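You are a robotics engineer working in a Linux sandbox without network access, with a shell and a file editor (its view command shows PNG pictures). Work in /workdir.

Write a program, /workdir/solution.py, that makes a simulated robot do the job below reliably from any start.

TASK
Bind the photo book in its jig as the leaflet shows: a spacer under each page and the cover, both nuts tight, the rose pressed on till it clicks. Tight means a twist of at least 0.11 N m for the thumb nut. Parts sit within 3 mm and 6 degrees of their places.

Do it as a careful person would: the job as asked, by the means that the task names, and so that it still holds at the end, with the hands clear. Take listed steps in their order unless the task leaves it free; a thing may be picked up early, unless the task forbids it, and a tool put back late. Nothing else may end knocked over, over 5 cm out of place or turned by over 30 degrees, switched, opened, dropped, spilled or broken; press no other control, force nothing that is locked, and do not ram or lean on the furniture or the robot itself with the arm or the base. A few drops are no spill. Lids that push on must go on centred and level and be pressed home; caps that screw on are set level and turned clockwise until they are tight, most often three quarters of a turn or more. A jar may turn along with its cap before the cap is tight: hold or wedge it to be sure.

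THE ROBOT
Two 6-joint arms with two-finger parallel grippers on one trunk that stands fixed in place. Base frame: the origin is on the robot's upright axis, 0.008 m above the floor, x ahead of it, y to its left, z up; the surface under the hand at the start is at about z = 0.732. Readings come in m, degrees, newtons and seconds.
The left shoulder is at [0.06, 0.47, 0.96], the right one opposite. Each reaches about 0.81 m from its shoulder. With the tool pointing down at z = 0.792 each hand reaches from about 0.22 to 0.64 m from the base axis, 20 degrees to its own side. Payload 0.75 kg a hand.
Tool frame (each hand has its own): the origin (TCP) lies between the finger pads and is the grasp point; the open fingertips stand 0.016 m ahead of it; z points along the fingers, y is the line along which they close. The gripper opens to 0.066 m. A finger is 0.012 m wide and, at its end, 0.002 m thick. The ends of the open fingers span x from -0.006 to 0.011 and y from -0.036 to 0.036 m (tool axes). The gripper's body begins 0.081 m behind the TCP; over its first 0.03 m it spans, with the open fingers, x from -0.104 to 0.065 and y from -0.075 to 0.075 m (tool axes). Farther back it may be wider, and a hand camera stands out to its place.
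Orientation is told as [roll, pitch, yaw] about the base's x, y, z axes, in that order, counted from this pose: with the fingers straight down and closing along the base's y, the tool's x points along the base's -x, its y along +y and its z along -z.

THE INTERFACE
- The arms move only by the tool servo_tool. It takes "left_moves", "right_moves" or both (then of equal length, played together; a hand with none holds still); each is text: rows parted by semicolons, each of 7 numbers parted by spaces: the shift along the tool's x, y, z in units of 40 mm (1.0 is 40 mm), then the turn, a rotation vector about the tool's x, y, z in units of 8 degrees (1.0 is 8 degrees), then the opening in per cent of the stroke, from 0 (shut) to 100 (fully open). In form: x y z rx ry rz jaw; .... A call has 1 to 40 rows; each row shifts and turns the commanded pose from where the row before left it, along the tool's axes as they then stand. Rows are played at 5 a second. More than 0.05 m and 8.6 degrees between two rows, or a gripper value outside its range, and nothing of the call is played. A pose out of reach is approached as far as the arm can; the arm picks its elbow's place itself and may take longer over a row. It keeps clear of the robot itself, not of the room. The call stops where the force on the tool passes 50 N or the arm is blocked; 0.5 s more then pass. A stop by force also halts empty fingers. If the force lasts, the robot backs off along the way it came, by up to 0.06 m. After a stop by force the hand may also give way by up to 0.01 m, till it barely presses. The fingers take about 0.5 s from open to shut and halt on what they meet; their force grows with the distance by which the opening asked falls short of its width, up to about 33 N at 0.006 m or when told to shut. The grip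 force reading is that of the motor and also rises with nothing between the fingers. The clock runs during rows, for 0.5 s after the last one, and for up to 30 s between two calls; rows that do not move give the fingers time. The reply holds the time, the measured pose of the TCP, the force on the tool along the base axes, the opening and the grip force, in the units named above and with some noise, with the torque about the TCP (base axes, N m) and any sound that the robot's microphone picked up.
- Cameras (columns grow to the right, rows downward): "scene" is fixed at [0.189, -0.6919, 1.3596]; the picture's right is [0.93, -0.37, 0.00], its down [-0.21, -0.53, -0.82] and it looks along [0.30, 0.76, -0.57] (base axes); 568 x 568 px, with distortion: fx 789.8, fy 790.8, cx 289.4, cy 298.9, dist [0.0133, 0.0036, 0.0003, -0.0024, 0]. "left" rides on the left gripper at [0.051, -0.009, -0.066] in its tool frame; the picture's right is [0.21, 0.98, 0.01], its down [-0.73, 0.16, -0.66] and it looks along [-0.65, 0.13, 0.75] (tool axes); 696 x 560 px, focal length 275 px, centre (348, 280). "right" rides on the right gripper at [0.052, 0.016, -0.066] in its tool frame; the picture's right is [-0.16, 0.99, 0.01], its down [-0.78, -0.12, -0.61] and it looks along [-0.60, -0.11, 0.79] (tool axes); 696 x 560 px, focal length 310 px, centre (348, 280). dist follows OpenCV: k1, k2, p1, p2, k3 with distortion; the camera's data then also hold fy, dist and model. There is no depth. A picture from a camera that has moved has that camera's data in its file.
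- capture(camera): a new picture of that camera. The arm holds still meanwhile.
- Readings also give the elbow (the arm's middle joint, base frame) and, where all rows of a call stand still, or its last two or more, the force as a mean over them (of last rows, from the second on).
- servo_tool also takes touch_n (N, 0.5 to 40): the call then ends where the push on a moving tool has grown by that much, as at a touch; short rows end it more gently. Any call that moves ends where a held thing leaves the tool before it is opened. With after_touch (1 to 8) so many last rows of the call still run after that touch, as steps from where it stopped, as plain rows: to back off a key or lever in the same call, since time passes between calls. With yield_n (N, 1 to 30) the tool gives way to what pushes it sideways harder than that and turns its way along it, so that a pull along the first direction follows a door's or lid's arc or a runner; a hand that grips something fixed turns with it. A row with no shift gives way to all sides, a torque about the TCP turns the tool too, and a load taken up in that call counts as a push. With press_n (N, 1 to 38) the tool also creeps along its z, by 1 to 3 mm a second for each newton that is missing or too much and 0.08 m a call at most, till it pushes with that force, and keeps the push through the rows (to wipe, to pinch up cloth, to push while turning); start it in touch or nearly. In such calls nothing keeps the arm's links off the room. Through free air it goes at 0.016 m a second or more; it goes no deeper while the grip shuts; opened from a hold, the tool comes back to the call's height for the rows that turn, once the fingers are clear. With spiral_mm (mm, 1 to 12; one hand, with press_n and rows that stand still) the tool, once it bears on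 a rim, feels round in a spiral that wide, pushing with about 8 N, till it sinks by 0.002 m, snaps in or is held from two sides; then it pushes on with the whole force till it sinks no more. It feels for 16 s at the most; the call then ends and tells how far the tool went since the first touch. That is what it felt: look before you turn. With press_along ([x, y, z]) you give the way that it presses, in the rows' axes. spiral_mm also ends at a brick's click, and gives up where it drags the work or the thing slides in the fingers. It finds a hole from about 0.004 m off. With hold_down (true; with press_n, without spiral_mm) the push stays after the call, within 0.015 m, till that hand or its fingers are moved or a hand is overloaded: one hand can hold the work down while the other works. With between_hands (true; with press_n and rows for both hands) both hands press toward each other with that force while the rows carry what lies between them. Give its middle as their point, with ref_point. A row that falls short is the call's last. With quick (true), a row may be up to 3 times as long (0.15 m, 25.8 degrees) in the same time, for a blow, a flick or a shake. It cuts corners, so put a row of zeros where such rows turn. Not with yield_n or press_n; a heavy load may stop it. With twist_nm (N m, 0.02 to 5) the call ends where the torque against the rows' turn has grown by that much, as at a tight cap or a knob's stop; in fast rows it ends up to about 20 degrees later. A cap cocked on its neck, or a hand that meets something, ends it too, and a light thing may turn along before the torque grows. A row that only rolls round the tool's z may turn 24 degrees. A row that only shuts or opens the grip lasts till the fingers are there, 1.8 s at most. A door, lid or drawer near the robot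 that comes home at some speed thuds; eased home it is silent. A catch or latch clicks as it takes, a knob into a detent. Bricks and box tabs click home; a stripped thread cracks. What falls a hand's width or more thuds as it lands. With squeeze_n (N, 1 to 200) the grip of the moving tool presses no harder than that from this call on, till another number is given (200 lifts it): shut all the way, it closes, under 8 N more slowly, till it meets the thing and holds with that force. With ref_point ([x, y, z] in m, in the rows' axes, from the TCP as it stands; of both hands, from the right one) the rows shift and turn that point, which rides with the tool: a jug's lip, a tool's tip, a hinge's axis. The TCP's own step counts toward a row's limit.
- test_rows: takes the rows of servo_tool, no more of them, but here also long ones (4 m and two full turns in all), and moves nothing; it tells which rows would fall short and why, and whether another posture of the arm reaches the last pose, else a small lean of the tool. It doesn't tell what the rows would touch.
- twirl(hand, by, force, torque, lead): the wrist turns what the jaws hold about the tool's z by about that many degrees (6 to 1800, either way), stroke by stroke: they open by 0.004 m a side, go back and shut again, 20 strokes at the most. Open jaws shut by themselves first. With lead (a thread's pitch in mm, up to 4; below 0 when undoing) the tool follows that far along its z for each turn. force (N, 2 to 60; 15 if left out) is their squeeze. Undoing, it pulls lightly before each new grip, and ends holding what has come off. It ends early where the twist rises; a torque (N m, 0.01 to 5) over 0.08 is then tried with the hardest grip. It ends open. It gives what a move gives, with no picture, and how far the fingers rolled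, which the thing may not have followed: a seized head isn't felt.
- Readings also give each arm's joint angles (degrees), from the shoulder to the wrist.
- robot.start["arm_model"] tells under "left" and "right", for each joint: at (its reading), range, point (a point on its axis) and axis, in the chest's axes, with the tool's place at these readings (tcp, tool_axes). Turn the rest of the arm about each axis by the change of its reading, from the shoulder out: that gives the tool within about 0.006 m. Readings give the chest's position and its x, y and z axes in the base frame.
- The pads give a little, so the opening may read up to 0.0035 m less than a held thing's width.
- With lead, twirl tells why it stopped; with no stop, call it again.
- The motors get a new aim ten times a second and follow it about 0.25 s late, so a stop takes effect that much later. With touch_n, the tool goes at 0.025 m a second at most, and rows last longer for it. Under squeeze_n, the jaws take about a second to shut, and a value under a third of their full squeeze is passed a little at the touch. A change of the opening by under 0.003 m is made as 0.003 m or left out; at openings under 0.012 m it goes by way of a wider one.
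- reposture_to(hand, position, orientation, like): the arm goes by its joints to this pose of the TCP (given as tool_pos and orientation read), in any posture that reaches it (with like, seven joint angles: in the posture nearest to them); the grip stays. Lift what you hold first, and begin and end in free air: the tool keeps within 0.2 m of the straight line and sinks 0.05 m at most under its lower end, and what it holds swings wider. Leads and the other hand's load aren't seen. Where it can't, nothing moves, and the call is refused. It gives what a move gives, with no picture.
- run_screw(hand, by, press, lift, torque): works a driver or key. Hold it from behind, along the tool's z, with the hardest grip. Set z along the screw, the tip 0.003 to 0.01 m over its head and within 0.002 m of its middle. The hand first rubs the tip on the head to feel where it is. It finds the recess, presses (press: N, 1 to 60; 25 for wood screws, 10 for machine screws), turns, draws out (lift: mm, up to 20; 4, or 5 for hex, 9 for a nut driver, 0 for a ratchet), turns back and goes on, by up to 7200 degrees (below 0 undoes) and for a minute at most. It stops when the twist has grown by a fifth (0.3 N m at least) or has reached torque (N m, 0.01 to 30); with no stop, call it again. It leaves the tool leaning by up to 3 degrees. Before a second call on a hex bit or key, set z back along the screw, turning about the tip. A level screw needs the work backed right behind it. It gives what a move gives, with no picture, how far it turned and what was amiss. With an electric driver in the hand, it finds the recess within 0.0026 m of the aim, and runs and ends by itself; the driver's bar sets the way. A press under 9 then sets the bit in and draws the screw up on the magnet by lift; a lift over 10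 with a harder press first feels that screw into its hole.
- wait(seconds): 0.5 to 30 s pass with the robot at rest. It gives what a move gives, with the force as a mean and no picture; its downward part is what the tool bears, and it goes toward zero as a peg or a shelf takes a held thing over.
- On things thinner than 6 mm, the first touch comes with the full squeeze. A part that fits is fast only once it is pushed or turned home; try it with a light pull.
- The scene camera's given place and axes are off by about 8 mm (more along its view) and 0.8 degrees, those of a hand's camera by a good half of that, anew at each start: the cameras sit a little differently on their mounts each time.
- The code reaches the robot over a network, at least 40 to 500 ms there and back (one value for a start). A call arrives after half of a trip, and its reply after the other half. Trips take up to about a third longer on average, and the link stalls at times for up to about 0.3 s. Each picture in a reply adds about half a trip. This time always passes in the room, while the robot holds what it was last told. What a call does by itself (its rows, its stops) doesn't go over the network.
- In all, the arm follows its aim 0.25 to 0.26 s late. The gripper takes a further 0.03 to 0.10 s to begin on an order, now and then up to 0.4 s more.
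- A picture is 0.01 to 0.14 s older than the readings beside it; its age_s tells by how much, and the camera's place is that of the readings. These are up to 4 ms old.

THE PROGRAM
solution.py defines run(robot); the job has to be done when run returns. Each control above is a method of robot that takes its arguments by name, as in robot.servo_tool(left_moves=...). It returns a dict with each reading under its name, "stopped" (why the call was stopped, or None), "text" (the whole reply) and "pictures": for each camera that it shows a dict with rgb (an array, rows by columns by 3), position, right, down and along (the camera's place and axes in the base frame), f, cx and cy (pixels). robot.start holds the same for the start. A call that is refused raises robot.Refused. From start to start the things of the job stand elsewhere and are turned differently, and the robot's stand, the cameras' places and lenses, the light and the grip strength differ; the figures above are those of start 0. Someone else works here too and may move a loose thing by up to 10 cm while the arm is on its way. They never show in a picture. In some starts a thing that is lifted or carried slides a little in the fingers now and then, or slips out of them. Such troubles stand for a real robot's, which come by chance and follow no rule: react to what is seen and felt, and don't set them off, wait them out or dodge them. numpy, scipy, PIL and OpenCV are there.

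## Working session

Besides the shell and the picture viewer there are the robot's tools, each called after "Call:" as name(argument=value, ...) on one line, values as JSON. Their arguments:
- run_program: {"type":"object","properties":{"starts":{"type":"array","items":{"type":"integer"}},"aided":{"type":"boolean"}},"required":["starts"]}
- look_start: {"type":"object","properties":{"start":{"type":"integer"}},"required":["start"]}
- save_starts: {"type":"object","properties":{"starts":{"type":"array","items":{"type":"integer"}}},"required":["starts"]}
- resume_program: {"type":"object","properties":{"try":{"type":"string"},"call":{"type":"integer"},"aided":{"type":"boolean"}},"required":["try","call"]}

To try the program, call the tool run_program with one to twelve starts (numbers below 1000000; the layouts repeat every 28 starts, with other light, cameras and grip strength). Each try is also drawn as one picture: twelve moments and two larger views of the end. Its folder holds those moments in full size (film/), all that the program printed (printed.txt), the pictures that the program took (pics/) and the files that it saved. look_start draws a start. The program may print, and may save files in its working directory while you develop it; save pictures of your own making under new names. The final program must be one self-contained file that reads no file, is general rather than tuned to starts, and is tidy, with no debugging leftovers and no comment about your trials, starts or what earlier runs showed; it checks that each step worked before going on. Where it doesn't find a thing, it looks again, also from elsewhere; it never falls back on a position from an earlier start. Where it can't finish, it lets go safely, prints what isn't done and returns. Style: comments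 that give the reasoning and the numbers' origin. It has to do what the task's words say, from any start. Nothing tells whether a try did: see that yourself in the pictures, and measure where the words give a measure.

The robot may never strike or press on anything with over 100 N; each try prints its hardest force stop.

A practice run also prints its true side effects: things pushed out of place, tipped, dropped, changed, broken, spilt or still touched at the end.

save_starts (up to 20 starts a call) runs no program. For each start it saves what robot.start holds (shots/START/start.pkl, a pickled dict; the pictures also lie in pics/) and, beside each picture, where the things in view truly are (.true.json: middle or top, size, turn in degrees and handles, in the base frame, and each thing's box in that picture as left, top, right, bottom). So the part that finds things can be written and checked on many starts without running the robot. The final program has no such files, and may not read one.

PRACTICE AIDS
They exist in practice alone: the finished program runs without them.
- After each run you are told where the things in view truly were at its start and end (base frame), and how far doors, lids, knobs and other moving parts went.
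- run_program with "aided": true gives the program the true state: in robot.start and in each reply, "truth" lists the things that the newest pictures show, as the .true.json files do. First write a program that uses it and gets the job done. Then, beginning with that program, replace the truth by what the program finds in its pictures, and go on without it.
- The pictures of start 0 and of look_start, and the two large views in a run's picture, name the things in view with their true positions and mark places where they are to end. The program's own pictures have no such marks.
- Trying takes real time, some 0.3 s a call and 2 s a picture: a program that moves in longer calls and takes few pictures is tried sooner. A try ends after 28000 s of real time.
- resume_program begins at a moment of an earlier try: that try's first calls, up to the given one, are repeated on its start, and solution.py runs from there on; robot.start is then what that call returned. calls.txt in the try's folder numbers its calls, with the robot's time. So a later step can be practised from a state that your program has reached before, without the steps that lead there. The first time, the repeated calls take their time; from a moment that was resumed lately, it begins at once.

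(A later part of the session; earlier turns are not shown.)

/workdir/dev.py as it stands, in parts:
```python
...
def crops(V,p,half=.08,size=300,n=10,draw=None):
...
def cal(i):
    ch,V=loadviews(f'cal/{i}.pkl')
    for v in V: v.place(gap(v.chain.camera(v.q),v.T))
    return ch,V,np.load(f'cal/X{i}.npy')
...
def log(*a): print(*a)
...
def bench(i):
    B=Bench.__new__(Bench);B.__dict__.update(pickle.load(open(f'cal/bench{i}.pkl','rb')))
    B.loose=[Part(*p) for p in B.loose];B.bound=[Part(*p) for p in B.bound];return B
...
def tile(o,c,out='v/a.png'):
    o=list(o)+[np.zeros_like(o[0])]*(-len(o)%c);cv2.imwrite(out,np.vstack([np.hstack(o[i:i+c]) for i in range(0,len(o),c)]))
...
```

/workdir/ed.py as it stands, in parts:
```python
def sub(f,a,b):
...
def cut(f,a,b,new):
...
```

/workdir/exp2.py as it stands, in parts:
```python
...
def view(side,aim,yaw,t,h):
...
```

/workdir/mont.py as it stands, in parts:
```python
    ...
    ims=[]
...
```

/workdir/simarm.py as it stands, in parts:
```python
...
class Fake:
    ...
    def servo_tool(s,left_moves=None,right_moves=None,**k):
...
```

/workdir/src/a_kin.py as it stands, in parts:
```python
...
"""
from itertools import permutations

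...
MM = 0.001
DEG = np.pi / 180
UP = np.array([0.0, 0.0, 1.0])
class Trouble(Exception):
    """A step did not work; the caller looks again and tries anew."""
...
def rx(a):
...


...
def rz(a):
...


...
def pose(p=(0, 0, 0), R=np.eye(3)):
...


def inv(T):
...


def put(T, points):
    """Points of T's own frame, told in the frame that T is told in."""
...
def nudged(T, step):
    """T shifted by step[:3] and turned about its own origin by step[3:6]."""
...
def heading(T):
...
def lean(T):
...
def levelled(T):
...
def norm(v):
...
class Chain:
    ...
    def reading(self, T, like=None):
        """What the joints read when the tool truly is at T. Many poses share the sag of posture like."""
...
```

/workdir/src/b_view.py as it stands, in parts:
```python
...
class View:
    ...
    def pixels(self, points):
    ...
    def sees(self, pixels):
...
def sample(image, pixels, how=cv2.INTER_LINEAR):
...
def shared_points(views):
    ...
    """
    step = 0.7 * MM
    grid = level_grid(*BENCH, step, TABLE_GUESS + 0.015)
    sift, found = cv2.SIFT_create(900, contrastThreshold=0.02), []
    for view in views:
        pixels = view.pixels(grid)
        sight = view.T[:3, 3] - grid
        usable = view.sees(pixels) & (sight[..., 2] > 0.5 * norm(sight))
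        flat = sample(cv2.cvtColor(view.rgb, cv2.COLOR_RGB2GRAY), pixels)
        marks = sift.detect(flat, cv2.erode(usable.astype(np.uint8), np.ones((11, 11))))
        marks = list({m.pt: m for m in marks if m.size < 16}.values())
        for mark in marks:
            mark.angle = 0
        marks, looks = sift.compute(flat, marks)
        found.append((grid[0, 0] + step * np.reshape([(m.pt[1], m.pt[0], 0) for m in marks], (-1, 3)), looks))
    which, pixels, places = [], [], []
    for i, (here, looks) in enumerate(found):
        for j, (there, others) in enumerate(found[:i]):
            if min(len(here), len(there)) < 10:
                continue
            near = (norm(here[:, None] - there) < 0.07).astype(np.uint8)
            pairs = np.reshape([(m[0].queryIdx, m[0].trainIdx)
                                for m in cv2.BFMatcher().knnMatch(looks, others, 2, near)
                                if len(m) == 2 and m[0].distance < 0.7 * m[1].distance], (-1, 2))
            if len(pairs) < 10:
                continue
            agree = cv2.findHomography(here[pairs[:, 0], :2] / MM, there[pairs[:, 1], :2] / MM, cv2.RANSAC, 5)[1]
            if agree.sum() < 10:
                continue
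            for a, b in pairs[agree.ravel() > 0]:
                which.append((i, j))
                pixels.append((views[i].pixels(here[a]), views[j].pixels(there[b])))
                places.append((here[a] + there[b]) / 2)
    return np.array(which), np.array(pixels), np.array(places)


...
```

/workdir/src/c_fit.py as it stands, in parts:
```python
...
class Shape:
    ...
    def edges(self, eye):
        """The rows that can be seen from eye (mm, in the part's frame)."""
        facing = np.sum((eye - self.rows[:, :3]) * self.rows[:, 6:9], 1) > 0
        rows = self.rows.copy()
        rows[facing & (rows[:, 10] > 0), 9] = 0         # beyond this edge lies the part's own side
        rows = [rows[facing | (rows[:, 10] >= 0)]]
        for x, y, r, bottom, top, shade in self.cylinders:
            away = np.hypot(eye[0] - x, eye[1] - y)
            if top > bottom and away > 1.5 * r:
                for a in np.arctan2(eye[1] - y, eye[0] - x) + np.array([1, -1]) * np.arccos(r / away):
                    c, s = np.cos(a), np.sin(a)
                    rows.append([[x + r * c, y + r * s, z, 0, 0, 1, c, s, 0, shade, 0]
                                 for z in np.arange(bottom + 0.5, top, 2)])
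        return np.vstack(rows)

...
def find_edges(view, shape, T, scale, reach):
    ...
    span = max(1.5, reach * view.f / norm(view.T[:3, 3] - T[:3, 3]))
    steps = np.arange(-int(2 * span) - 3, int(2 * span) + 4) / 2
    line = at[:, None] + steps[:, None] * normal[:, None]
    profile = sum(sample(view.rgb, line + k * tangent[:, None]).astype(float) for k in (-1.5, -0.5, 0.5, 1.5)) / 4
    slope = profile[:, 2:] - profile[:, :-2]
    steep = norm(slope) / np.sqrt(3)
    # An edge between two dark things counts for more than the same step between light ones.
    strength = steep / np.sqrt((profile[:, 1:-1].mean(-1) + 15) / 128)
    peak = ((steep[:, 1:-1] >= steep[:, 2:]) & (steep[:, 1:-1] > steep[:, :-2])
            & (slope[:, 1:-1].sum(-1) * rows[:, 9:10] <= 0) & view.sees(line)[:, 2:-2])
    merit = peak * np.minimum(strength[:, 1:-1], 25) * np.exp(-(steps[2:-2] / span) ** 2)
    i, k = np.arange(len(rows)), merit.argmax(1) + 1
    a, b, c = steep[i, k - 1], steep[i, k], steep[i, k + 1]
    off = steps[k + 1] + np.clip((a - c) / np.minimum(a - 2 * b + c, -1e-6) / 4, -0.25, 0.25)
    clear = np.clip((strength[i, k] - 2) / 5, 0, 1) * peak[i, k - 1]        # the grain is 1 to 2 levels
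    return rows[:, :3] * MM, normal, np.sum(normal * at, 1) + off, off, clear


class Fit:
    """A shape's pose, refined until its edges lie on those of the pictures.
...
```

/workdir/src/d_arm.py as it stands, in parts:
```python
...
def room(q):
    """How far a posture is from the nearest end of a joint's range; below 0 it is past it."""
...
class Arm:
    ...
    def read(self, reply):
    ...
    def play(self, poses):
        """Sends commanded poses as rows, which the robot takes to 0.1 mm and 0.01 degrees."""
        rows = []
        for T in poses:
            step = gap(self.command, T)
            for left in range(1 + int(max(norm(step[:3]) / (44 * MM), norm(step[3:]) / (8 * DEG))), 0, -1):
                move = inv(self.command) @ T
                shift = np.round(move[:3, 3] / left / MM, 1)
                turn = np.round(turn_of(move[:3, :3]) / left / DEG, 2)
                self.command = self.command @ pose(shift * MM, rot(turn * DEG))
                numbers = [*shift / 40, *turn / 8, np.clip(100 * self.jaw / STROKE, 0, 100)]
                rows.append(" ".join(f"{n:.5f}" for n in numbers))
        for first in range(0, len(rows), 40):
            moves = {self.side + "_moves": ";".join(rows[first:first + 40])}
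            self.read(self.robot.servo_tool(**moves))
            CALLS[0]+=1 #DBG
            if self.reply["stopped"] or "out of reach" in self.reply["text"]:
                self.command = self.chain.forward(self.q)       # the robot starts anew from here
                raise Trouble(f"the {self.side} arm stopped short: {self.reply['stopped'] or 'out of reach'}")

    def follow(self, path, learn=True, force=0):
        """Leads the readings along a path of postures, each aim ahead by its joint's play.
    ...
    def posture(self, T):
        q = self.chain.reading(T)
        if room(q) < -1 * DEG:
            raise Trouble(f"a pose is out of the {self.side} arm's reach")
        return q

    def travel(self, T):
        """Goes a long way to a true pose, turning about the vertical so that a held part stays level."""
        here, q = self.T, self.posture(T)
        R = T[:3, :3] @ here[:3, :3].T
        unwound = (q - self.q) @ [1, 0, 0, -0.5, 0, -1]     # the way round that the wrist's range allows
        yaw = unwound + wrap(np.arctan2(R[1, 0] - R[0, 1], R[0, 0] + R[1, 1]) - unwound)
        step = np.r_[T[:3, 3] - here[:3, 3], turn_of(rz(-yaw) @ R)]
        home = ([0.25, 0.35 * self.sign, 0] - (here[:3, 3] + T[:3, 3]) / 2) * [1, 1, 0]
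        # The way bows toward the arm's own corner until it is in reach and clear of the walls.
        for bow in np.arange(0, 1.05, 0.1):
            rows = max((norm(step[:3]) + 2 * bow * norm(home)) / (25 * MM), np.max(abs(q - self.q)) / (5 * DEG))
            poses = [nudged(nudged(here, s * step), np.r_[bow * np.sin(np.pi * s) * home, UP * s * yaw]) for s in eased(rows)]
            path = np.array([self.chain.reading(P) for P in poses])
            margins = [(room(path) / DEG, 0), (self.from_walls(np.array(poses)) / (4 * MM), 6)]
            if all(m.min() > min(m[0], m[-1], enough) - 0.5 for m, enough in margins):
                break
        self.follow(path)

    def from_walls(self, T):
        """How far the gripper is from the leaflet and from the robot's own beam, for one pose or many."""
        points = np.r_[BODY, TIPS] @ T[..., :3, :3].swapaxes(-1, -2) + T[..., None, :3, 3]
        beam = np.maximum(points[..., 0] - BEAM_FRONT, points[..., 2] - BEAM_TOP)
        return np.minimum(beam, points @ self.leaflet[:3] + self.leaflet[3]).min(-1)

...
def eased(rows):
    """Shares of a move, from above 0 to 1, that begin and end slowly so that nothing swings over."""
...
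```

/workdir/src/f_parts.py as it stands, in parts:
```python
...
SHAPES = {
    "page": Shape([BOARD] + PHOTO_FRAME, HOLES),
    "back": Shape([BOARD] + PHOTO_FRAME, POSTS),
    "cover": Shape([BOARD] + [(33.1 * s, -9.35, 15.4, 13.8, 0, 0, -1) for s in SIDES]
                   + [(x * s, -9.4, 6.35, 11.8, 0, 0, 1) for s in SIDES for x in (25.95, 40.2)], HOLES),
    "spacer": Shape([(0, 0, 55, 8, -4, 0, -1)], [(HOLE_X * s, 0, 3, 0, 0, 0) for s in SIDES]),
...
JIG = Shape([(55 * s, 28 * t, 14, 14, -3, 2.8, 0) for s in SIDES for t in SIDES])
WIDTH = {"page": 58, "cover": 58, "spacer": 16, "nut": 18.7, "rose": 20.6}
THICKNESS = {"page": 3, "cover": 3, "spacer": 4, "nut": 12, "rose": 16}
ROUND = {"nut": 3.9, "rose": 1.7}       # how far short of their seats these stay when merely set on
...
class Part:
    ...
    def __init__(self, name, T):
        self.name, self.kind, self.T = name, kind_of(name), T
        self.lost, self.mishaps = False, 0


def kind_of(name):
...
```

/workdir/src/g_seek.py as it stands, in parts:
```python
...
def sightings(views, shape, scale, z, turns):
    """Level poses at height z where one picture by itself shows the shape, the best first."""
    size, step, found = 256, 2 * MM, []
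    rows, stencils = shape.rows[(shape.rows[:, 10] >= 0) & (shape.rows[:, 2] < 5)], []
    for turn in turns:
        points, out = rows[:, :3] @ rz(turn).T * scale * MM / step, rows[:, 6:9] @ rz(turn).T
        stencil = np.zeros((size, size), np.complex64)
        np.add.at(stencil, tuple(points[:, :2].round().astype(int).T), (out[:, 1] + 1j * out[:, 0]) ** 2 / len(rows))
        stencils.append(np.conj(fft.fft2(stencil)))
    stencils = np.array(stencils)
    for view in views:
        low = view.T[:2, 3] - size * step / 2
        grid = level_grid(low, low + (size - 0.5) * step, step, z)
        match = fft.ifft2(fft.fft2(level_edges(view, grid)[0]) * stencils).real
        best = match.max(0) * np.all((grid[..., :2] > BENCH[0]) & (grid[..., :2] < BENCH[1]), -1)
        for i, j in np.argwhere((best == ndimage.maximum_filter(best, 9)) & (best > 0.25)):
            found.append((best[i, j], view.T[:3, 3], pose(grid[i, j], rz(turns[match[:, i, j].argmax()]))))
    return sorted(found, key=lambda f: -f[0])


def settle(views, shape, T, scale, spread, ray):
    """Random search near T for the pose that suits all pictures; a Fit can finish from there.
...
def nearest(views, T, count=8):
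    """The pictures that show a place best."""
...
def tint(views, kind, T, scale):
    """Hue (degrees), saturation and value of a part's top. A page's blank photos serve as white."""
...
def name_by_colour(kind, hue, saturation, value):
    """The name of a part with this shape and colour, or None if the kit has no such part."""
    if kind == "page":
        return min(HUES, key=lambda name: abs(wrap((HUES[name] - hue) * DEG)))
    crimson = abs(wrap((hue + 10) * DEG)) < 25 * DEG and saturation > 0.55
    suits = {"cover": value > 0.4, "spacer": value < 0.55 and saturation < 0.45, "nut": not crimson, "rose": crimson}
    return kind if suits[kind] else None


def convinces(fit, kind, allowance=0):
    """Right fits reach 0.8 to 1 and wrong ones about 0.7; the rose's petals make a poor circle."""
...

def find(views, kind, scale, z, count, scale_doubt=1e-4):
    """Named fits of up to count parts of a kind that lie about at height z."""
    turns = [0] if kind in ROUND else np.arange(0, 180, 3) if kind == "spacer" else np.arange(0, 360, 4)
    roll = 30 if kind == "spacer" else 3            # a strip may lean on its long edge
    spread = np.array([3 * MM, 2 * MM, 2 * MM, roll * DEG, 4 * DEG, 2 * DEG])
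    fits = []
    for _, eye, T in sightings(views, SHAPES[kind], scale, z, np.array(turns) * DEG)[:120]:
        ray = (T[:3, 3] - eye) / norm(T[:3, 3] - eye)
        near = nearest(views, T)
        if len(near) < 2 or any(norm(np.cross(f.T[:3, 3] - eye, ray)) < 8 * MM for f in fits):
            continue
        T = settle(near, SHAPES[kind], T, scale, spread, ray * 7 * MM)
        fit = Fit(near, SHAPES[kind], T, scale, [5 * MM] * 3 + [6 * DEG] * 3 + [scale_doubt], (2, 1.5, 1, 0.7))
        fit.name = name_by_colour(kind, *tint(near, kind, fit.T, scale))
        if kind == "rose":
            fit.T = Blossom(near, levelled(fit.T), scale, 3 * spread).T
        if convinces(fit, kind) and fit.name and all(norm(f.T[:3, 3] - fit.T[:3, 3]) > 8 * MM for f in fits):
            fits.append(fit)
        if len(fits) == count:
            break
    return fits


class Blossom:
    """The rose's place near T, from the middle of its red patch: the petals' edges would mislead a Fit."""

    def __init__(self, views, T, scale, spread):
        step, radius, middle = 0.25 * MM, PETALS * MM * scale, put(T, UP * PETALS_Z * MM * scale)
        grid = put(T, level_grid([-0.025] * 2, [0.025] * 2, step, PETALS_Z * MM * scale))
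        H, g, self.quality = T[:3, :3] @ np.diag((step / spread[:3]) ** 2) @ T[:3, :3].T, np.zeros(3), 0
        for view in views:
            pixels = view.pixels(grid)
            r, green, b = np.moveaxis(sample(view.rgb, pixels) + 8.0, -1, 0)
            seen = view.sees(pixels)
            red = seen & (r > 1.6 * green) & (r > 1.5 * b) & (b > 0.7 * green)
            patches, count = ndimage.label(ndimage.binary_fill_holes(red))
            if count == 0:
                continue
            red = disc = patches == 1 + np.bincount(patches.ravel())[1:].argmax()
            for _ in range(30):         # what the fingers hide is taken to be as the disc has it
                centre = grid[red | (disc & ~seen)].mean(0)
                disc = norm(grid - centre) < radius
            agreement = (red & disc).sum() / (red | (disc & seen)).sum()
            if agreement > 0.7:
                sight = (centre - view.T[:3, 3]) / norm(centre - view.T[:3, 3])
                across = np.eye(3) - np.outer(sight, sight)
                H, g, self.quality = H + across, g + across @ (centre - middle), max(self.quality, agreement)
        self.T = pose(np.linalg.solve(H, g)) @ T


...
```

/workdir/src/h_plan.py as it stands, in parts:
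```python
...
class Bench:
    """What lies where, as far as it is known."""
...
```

View /workdir/v/a.png

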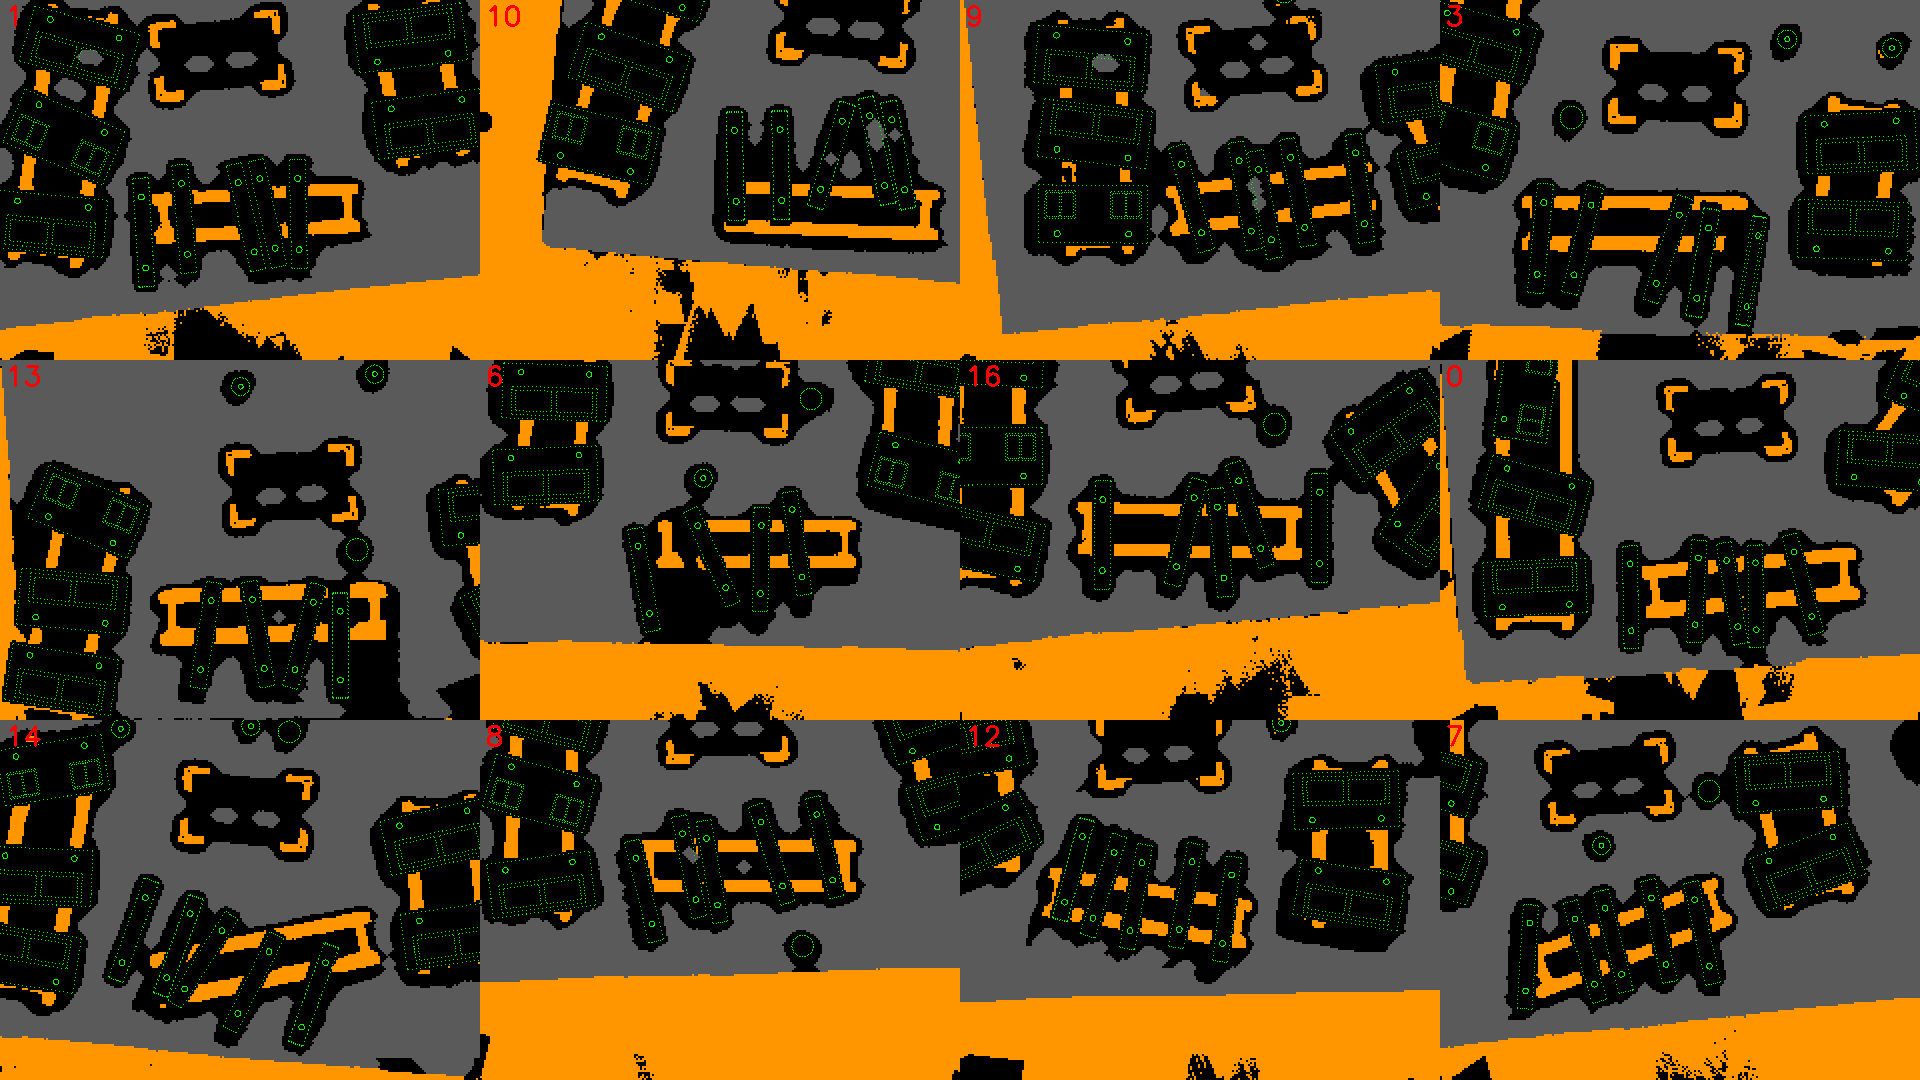

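```bash
cd /workdir && cp -r src src_bak31 && cat > t.py <<'E'
from ed import *
# ---- view: less memory
sub('b_view','''        flat = sample(cv2.cvtColor(view.rgb, cv2.COLOR_RGB2GRAY), pixels)
        marks = sift.detect(flat, cv2.erode(usable.astype(np.uint8), np.ones((11, 11))))
''','''        left, top, width, height = cv2.boundingRect(usable)
        part = np.s_[top:top + height + 1, left:left + width + 1]
        flat = sample(cv2.cvtColor(view.rgb, cv2.COLOR_RGB2GRAY), pixels[part])
        marks = sift.detect(flat, cv2.erode(usable[part], np.ones((11, 11))))
''') if 0 else 0
sub('b_view','if agree.sum() < 10:','if agree is None or agree.sum() < 10:')
# ---- arm
cut('d_arm','        home = ([0.25, 0.35 * self.sign','    def from_walls','''
        def ways(bows, shares):
            poses = np.array([[nudged(nudged(here, s * step), np.r_[0, 0, 0, UP * s * yaw]) for s in shares]] * len(bows))
            poses[..., :3, 3] += bows[:, None] * np.sin(np.pi * shares)[:, None]
            return poses

        # The way bows aside, no farther than it takes to stay in reach and clear of the walls.
        bows = np.array([far * rz(k * 30 * DEG)[0] for far in np.arange(0, 0.27, 0.02) for k in range(12)])
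        poses = ways(bows, np.linspace(0, 1, 30))
        margins = [(room(self.chain.reading(poses, q)) / DEG, 2), (self.from_walls(poses) / (4 * MM), 6)]
        short = sum(np.maximum(min(m[0, 0], m[0, -1], enough) - m.min(1), 0) for m, enough in margins)
        bow = bows[np.argmin(short + 5 * norm(bows))]
        rows = max((norm(step[:3]) + 2 * norm(bow)) / (25 * MM), np.max(abs(q - self.q)) / (5 * DEG))
        if norm(bow): log('      bow',bow/MM,'%.1f'%short.min()) #DBG
        self.follow([self.chain.reading(P) for P in ways(bow[None], eased(rows))[0]])

''')
sub('d_arm','''            self.read(self.robot.servo_tool(**moves))
''','''            try:
                self.read(self.robot.servo_tool(**moves))
            except self.robot.Refused as refusal:
                self.command = before[first]
                raise Trouble(f"a move was refused: {refusal}") from refusal
''')
sub('d_arm','''        rows = []
        for T in poses:''','''        rows, before = [], []
        for T in poses:''')
sub('d_arm','''                move = inv(self.command) @ T
''','''                before.append(self.command)
                move = inv(self.command) @ T
''')
sub('d_arm','if room(q) < -1 * DEG:','if room(q) < min(room(self.q), 0) - 3 * DEG:')
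# ---- parts
sub('f_parts','''        self.lost, self.mishaps = False, 0
''','''        self.lost, self.mishaps = False, 0
        self.snags = []                 # where something held the fingers up beside it
''')
sub('f_parts','''WIDTH = {''','''RAIL_TOP = 9.5                          # of the wooden rests that the flat parts lie on
WIDTH = {''')
# ---- seek
cut('g_seek','def find(views','class Blossom','''def find(views, kind, scale, z, count, scale_doubt=1e-4, guesses=()):
    """Named fits of up to count parts of a kind that lie about at height z, or near a guessed pose."""
    turns = [0] if kind in ROUND else np.arange(0, 180, 3) if kind == "spacer" else np.arange(0, 360, 4)
    starts = [(T[:3, 3] + UP, T) for T in guesses] + sightings(views, SHAPES[kind], scale, z, np.array(turns) * DEG)[:120]
    rolls = [0, 55, -55] if kind == "spacer" else [0]           # a strip may lean on its long edge
    spread = np.array([3 * MM, 2 * MM, 2 * MM, (20 if kind == "spacer" else 4) * DEG, 4 * DEG, 2 * DEG])
    fits = []
    for roll, (eye, T) in product(rolls, starts):
        ray = (T[:3, 3] - eye) / norm(T[:3, 3] - eye)
        near = nearest(views, T)
        if len(near) < 2 or any(norm(np.cross(f.T[:3, 3] - eye, ray)) < 8 * MM for f in fits):
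            continue
        T = settle(near, SHAPES[kind], T @ pose(R=rx(roll * DEG)), scale, spread, ray * 7 * MM)
        fit = Fit(near, SHAPES[kind], T, scale, [5 * MM] * 3 + [6 * DEG] * 3 + [scale_doubt], (2, 1.5, 1, 0.7))
        fit.name = name_by_colour(kind, *tint(near, kind, fit.T, scale))
        if kind == "rose":
            fit.T = Blossom(near, levelled(fit.T), scale, 3 * spread).T
        if convinces(fit, kind) and fit.name and all(norm(f.T[:3, 3] - fit.T[:3, 3]) > 8 * MM for f in fits):
            fits.append(fit)
        if len(fits) == count:
            break
    return fits


''')
sub('g_seek','return sorted(found, key=lambda f: -f[0])','return [f[1:] for f in sorted(found, key=lambda f: -f[0])]')
sub('g_seek','"""Level poses at height z where one picture by itself shows the shape, the best first."""','"""Where one picture by itself shows the shape level at height z: (camera\'s place, pose), the best first."""')
sub('a_kin','from itertools import permutations','from copy import deepcopy\nfrom itertools import permutations, product')
E
cat ed.py; python t.py; cat > t.py <<'E'
from dev import *
for i in (6,13,3):
    ch,V,X=cal(i);B=bench(i);t=time.time()
    F=find(V,'spacer',B.scale,B.table+.012,5)
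    print(i,'%.0fs'%(time.time()-t),[('%.2f'%f.quality,(f.T[:3,3]/MM).round().tolist(),round(lean(f.T)/DEG)) for f in F])
E
python t.py
```

```text
def sub(f,a,b):
    f='/workdir/src/'+f+'.py' if '.' not in f else f
    s=open(f).read();assert s.count(a)==1,(f,a,s.count(a));open(f,'w').write(s.replace(a,b))
def cut(f,a,b,new):
    f='/workdir/src/'+f+'.py' if '.' not in f else f
    s=open(f).read();assert s.count(a)==1,(f,a,s.count(a));i=s.index(a);j=s.index(b,i+1) if b else len(s);open(f,'w').write(s[:i]+new+s[j:])
6 18s [('0.94', [320.0, 86.0, 749.0], 2), ('0.89', [356.0, -68.0, 760.0], 1), ('0.78', [343.0, 18.0, 760.0], 1), ('0.91', [340.0, -31.0, 760.0], 1)]
13 18s [('0.95', [264.0, 44.0, 754.0], 1), ('0.93', [264.0, -55.0, 754.0], 1), ('0.93', [265.0, -9.0, 754.0], 0), ('0.92', [254.0, -91.0, 753.0], 11)]
3 1s [('0.89', [268.0, -63.0, 739.0], 43), ('0.95', [290.0, 22.0, 745.0], 1), ('0.96', [301.0, 149.0, 745.0], 1), ('0.95', [300.0, 107.0, 745.0], 0), ('0.91', [276.0, -13.0, 743.0], 8)]
```

```bash
cd /workdir && cat > t.py <<'E'
from dev import *
o=[]
for i,p in ((6,[.335,.05,.760]),(13,[.262,-.137,.749])):
    ch,V,X=cal(i);B=bench(i);p=np.array(p);S=SHAPES['spacer']
    st=sightings(V,S,B.scale,B.table+.012,np.arange(0,180,3)*DEG)
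    near=nearest(V,pose(p));print(len(st),[(k,(T[:2,3]/MM).round().tolist(),round(heading(T)/DEG)) for k,(e,T) in enumerate(st) if norm(T[:2,3]-p[:2])<.02])
    F=[Fit(near,S,settle(near,S,pose(p+[dx,0,0],rx(r*DEG)),B.scale,np.array([.005,.005,.003,.3,.05,.08]),np.zeros(3)),B.scale,[5 * MM] * 3 + [6 * DEG] * 3 + [1e-4], (2, 1.5, 1, 0.7)) for r in (0,60,-60) for dx in(-.01,0,.01)]
    f=max(F,key=lambda f:f.quality);print(np.round([f.quality for f in F],2),f.T[:3,3]/MM,lean(f.T)/DEG,tint(near,'spacer',f.T,B.scale),[round(Fit([v],S,f.T,B.scale,[1e-6]*7,(1,)).quality,2) for v in near])
    o+=crops(near,f.T[:3,3],.07,230,8,[put(f.T,S.rows[::2,:3]*B.mm)])
tile(o,8)
E
python t.py
```

```text
410 [(0, [335.0, 38.0], 18), (2, [335.0, 37.0], 18), (5, [335.0, 37.0], 18), (8, [333.0, 37.0], 18), (10, [335.0, 38.0], 18), (13, [333.0, 37.0], 18), (16, [334.0, 38.0], 18), (17, [334.0, 36.0], 18), (26, [333.0, 38.0], 18), (36, [334.0, 37.0], 18), (48, [335.0, 38.0], 18), (58, [334.0, 39.0], 18), (62, [334.0, 36.0], 18), (147, [335.0, 38.0], 18), (165, [320.0, 48.0], 18), (227, [333.0, 37.0], 18), (266, [354.0, 45.0], 18), (308, [340.0, 59.0], 9), (369, [321.0, 47.0], 18), (384, [322.0, 48.0], 21)]
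[0.73 0.73 0.73 0.29 0.32 0.29 0.38 0.37 0.39] [334.24  37.62 759.57] 0.6362404166460254 [29.01  0.18  0.49] [np.float64(0.73), np.float64(0.55), np.float64(0.65), np.float64(0.84), np.float64(0.88), np.float64(0.65), np.float64(0.89), np.float64(0.71)]
342 [(29, [252.0, -134.0], 0), (32, [256.0, -142.0], 0), (38, [264.0, -134.0], 0), (61, [251.0, -130.0], 9), (76, [263.0, -135.0], 0), (79, [261.0, -139.0], 3), (100, [265.0, -134.0], 177), (128, [249.0, -139.0], 0)]
[0.67 0.56 0.49 0.68 0.68 0.67 0.5  0.48 0.4 ] [ 255.57 -142.95  749.9 ] 67.68613182115972 [6.21 0.16 0.36] [np.float64(0.74), np.float64(0.6), np.float64(0.84), np.float64(0.76), np.float64(0.43), np.float64(0.66)]
```

View /workdir/v/a.png

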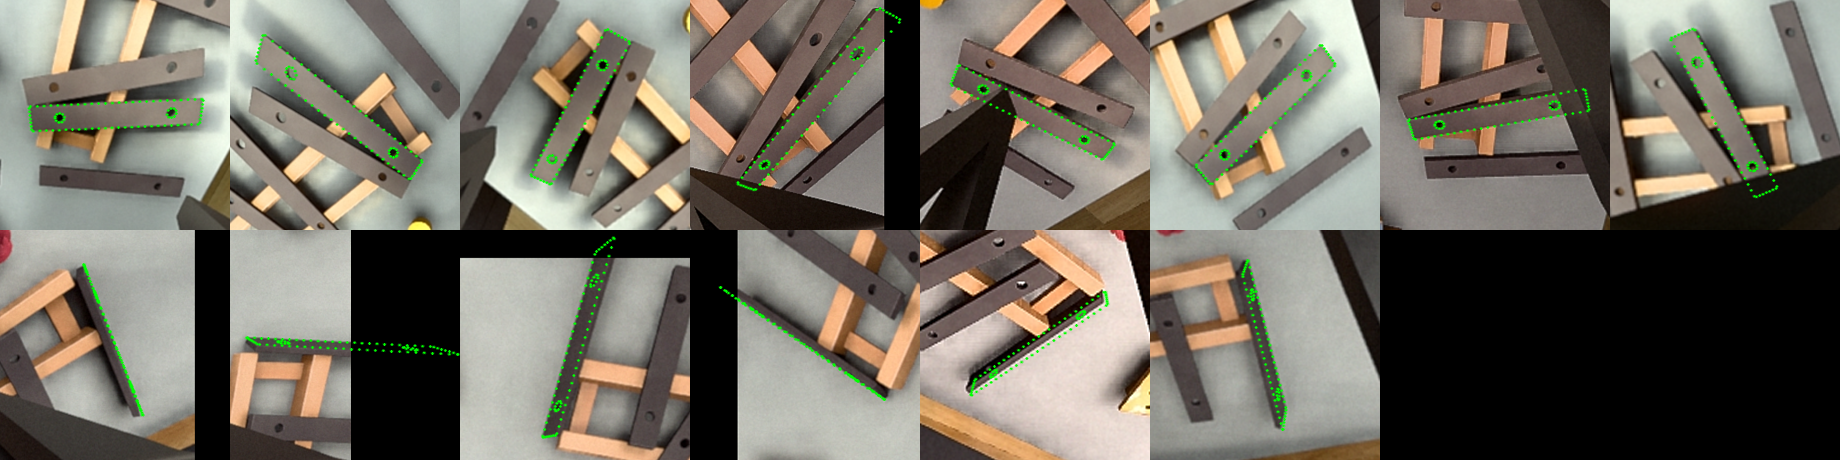

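```bash
cd /workdir && cat > t.py <<'E'
from ed import *
sub('c_fit','''        facing = np.sum((eye - self''','''        low = self.rows[:, 2].min()
        if eye[2] < low / 2:            # a spacer on its edge, or a nut on its side, looks the same from below
            rows = self.edges([eye[0], eye[1], low - eye[2]])
            rows[:, 2] = low - rows[:, 2]
            return rows
        facing = np.sum((eye - self''')
sub('c_fit','''    peak = ((steep[:, 1:-1] >= steep[:, 2:]) & (steep[:, 1:-1] > steep[:, :-2])
            & (slope[:, 1:-1].sum(-1) * rows[:, 9:10] <= 0) & view.sees(line)[:, 2:-2])
''','''    shade = rows[:, 9:10] * (reach > 0.8 * MM)      # it only guides the search, since glare can reverse it
    peak = ((steep[:, 1:-1] >= steep[:, 2:]) & (steep[:, 1:-1] > steep[:, :-2])
            & (slope[:, 1:-1].sum(-1) * shade <= 0) & view.sees(line)[:, 2:-2])
''')
sub('g_seek','value < 0.55 and','value < 0.65 and')
E
python t.py; cat t3.py; cat > t.py <<'E'
from dev import *
for i in range(int(sys.argv[1]),18,2):
    ch,V,X=cal(i);B=bench(i);t=time.time();o=''
    for k,n in Bench.COUNTS.items():
        F=find(V,k,B.scale,B.table+.012,n+1+(k=='page'))
        o+=' |'+k[0]+' '+' '.join('%.0f'%(100*f.quality)+('' if any(norm(p.T[:3,3]-f.T[:3,3])<.005 and (p.kind==k or p.kind=='back') for p in B.loose+B.bound) else '?%s%d'%((f.T[:3,3]/MM).round().astype(int),lean(f.T)/DEG)) for f in F)
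    print(i,o,flush=True)
E
python t.py 0 > o1 & python t.py 1 > o2; wait; sort -n o1 o2
```

```text
from dev import *
for i in map(int,sys.argv[1:]):
    ch,V,X=cal(i);t=time.time();B=Bench(V,X);A=fakearms(ch);o=f'{i:2d} {len(B.loose)} %.0fs'%(time.time()-t)
    pickle.dump(dict(B.__dict__,loose=[(p.name,p.T) for p in B.loose],bound=[(p.name,p.T) for p in B.bound],errors=[c.errors for c in ch]),open(f'cal/bench{i}.pkl','wb'))
    im=cv2.applyColorMap(np.clip(B.spare/MM*4+(B.spare>0)*60,0,255).astype(np.uint8),cv2.COLORMAP_BONE);t=time.time()
    def box(T,k,c):
        h=WIDTH[k]/2;l=h if k in ROUND else 55;cv2.polylines(im,[((put(T,np.array([[l,h,0],[l,-h,0],[-l,-h,0],[-l,h,0]])*B.mm)-B.grid[0,0])/.002)[:,1::-1].round().astype(np.int32)],True,c)
    for p in B.loose: box(p.T,p.kind,(0,255,0))
    for name in ['spacer','pink','spacer','blue','spacer','yellow','spacer','green','spacer','cover','nut','nut','rose']:
        k=kind_of(name);goal=B.at(36*(-1)**len(B.bound) if k=='nut' else 0,{'spacer':20,'nut':20,'rose':-8}.get(k,0),B.height+THICKNESS[k]);o+=' '+name[0]
        for n in range(4):
            ms=[Move(B,A,p,goal,np.random.default_rng(0)) for p in B.loose if p.name==name]
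            if not ms: o+='?';break
            m=min(ms,key=lambda m:m.cost);o+='%s%.0f'%(m.arm.side[0].upper(),m.cost)
            if m.stop and m.cost<NEVER: m.part.T=m.to@m.twin;box(m.to,k,(0,0,255));o+='>'
            else: B.loose.remove(m.part);break
        B.bound.append(Part(name,goal))
    print(o,'%.0fs'%(time.time()-t),flush=True);im=np.ascontiguousarray(im[::-1,::-1]);cv2.putText(im,str(i),(5,25),0,.9,(0,0,255),2);cv2.imwrite(f'v/p{i}.png',im[:,40:420])
0  |p 91 96 90 90 91 |c 95 |s 93 95 94 96 95 |n 97 97 78?[402 315 760]3 |r 87 58?[467 372 739]0
1  |p 88 91 88 89 87 |c 93 |s 89 91 90 91 90 |n 94 91 |r 83 72?[300 358 748]0
2  |p 93 94 92 93 93 |c 97 |s 97 97 96 96 97 |n 98 99 80?[437 404 775]0 |r 75 58?[427 439 772]0
3  |p 94 93 91 92 89 |c 94 |s 93 96 96 95 94 |n 97 97 |r 84
4  |p 95 94 92 93 90 |c 96 |s 96 98 97 97 98 |n 98 96 |r 88 73?[ 639 -114  777]0
5  |p 92 94 90 90 90 |c 95 |s 94 96 95 94 95 |n 96 97 79?[395 371 772]3 |r 82 63?[666 -55 784]0
6  |p 91 86 90 90 87 |c 96 |s 91?[334  38 760]1 94 94 94 93 |n 96 95 |r 85
7  |p 95 95 93 94 89 |c 93 |s 97 97 98 97 97 77?[ 368 -127  755]68 |n 98 98 |r 84
8  |p 83 85 92 91 87 |c 95 |s 95 92 91 93 93 |n 97 94 |r 71 68?[473 360 760]0
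9  |p 94 90 88 96 90 |c 95 |s 96 95 93 94 97 78?[ 682 -262  751]139 |n 97 96 83?[392 311 770]3 |r 79 56?[342 370 776]0
10  |p 92 93 90 91 91 |c 96 |s 97 95 97 95 95 |n 98 97 80?[504 251 753]2 |r 76 62?[529 307 738]0
11  |p 95 94 97 94 96 |c 95 |s 98 97 97 96 97 |n 97 99 |r 85
12  |p 91 95 94 93 91 |c 93 |s 94 94 93 95 97 |n 99 98 83?[459 418 775]4 |r 84
13  |p 94 92 86 88 95 |c 97 |s 95 95 94 93 76?[ 256 -143  750]67 80?[ 194 -145  764]39 |n 92 97 77?[337 322 766]5 |r 79 63?[ 599 -120  804]0
14  |p 90 90 89 89 86 |c 92 |s 93 90 92 93 94 |n 94 96 |r 66
15  |p 90 90 91 93 91 |c 95 |s 96 95 95 96 96 |n 98 98 77?[456 255 761]2 |r 79 51?[457 252 733]0
16  |p 88 93 88 83 86 |c 92 |s 95 93 91 93 90 |n 95 88 |r 80
17  |p 87 94 91 92 90 |c 93 |s 95 92 95 93 92 |n 93 95 |r 79
```

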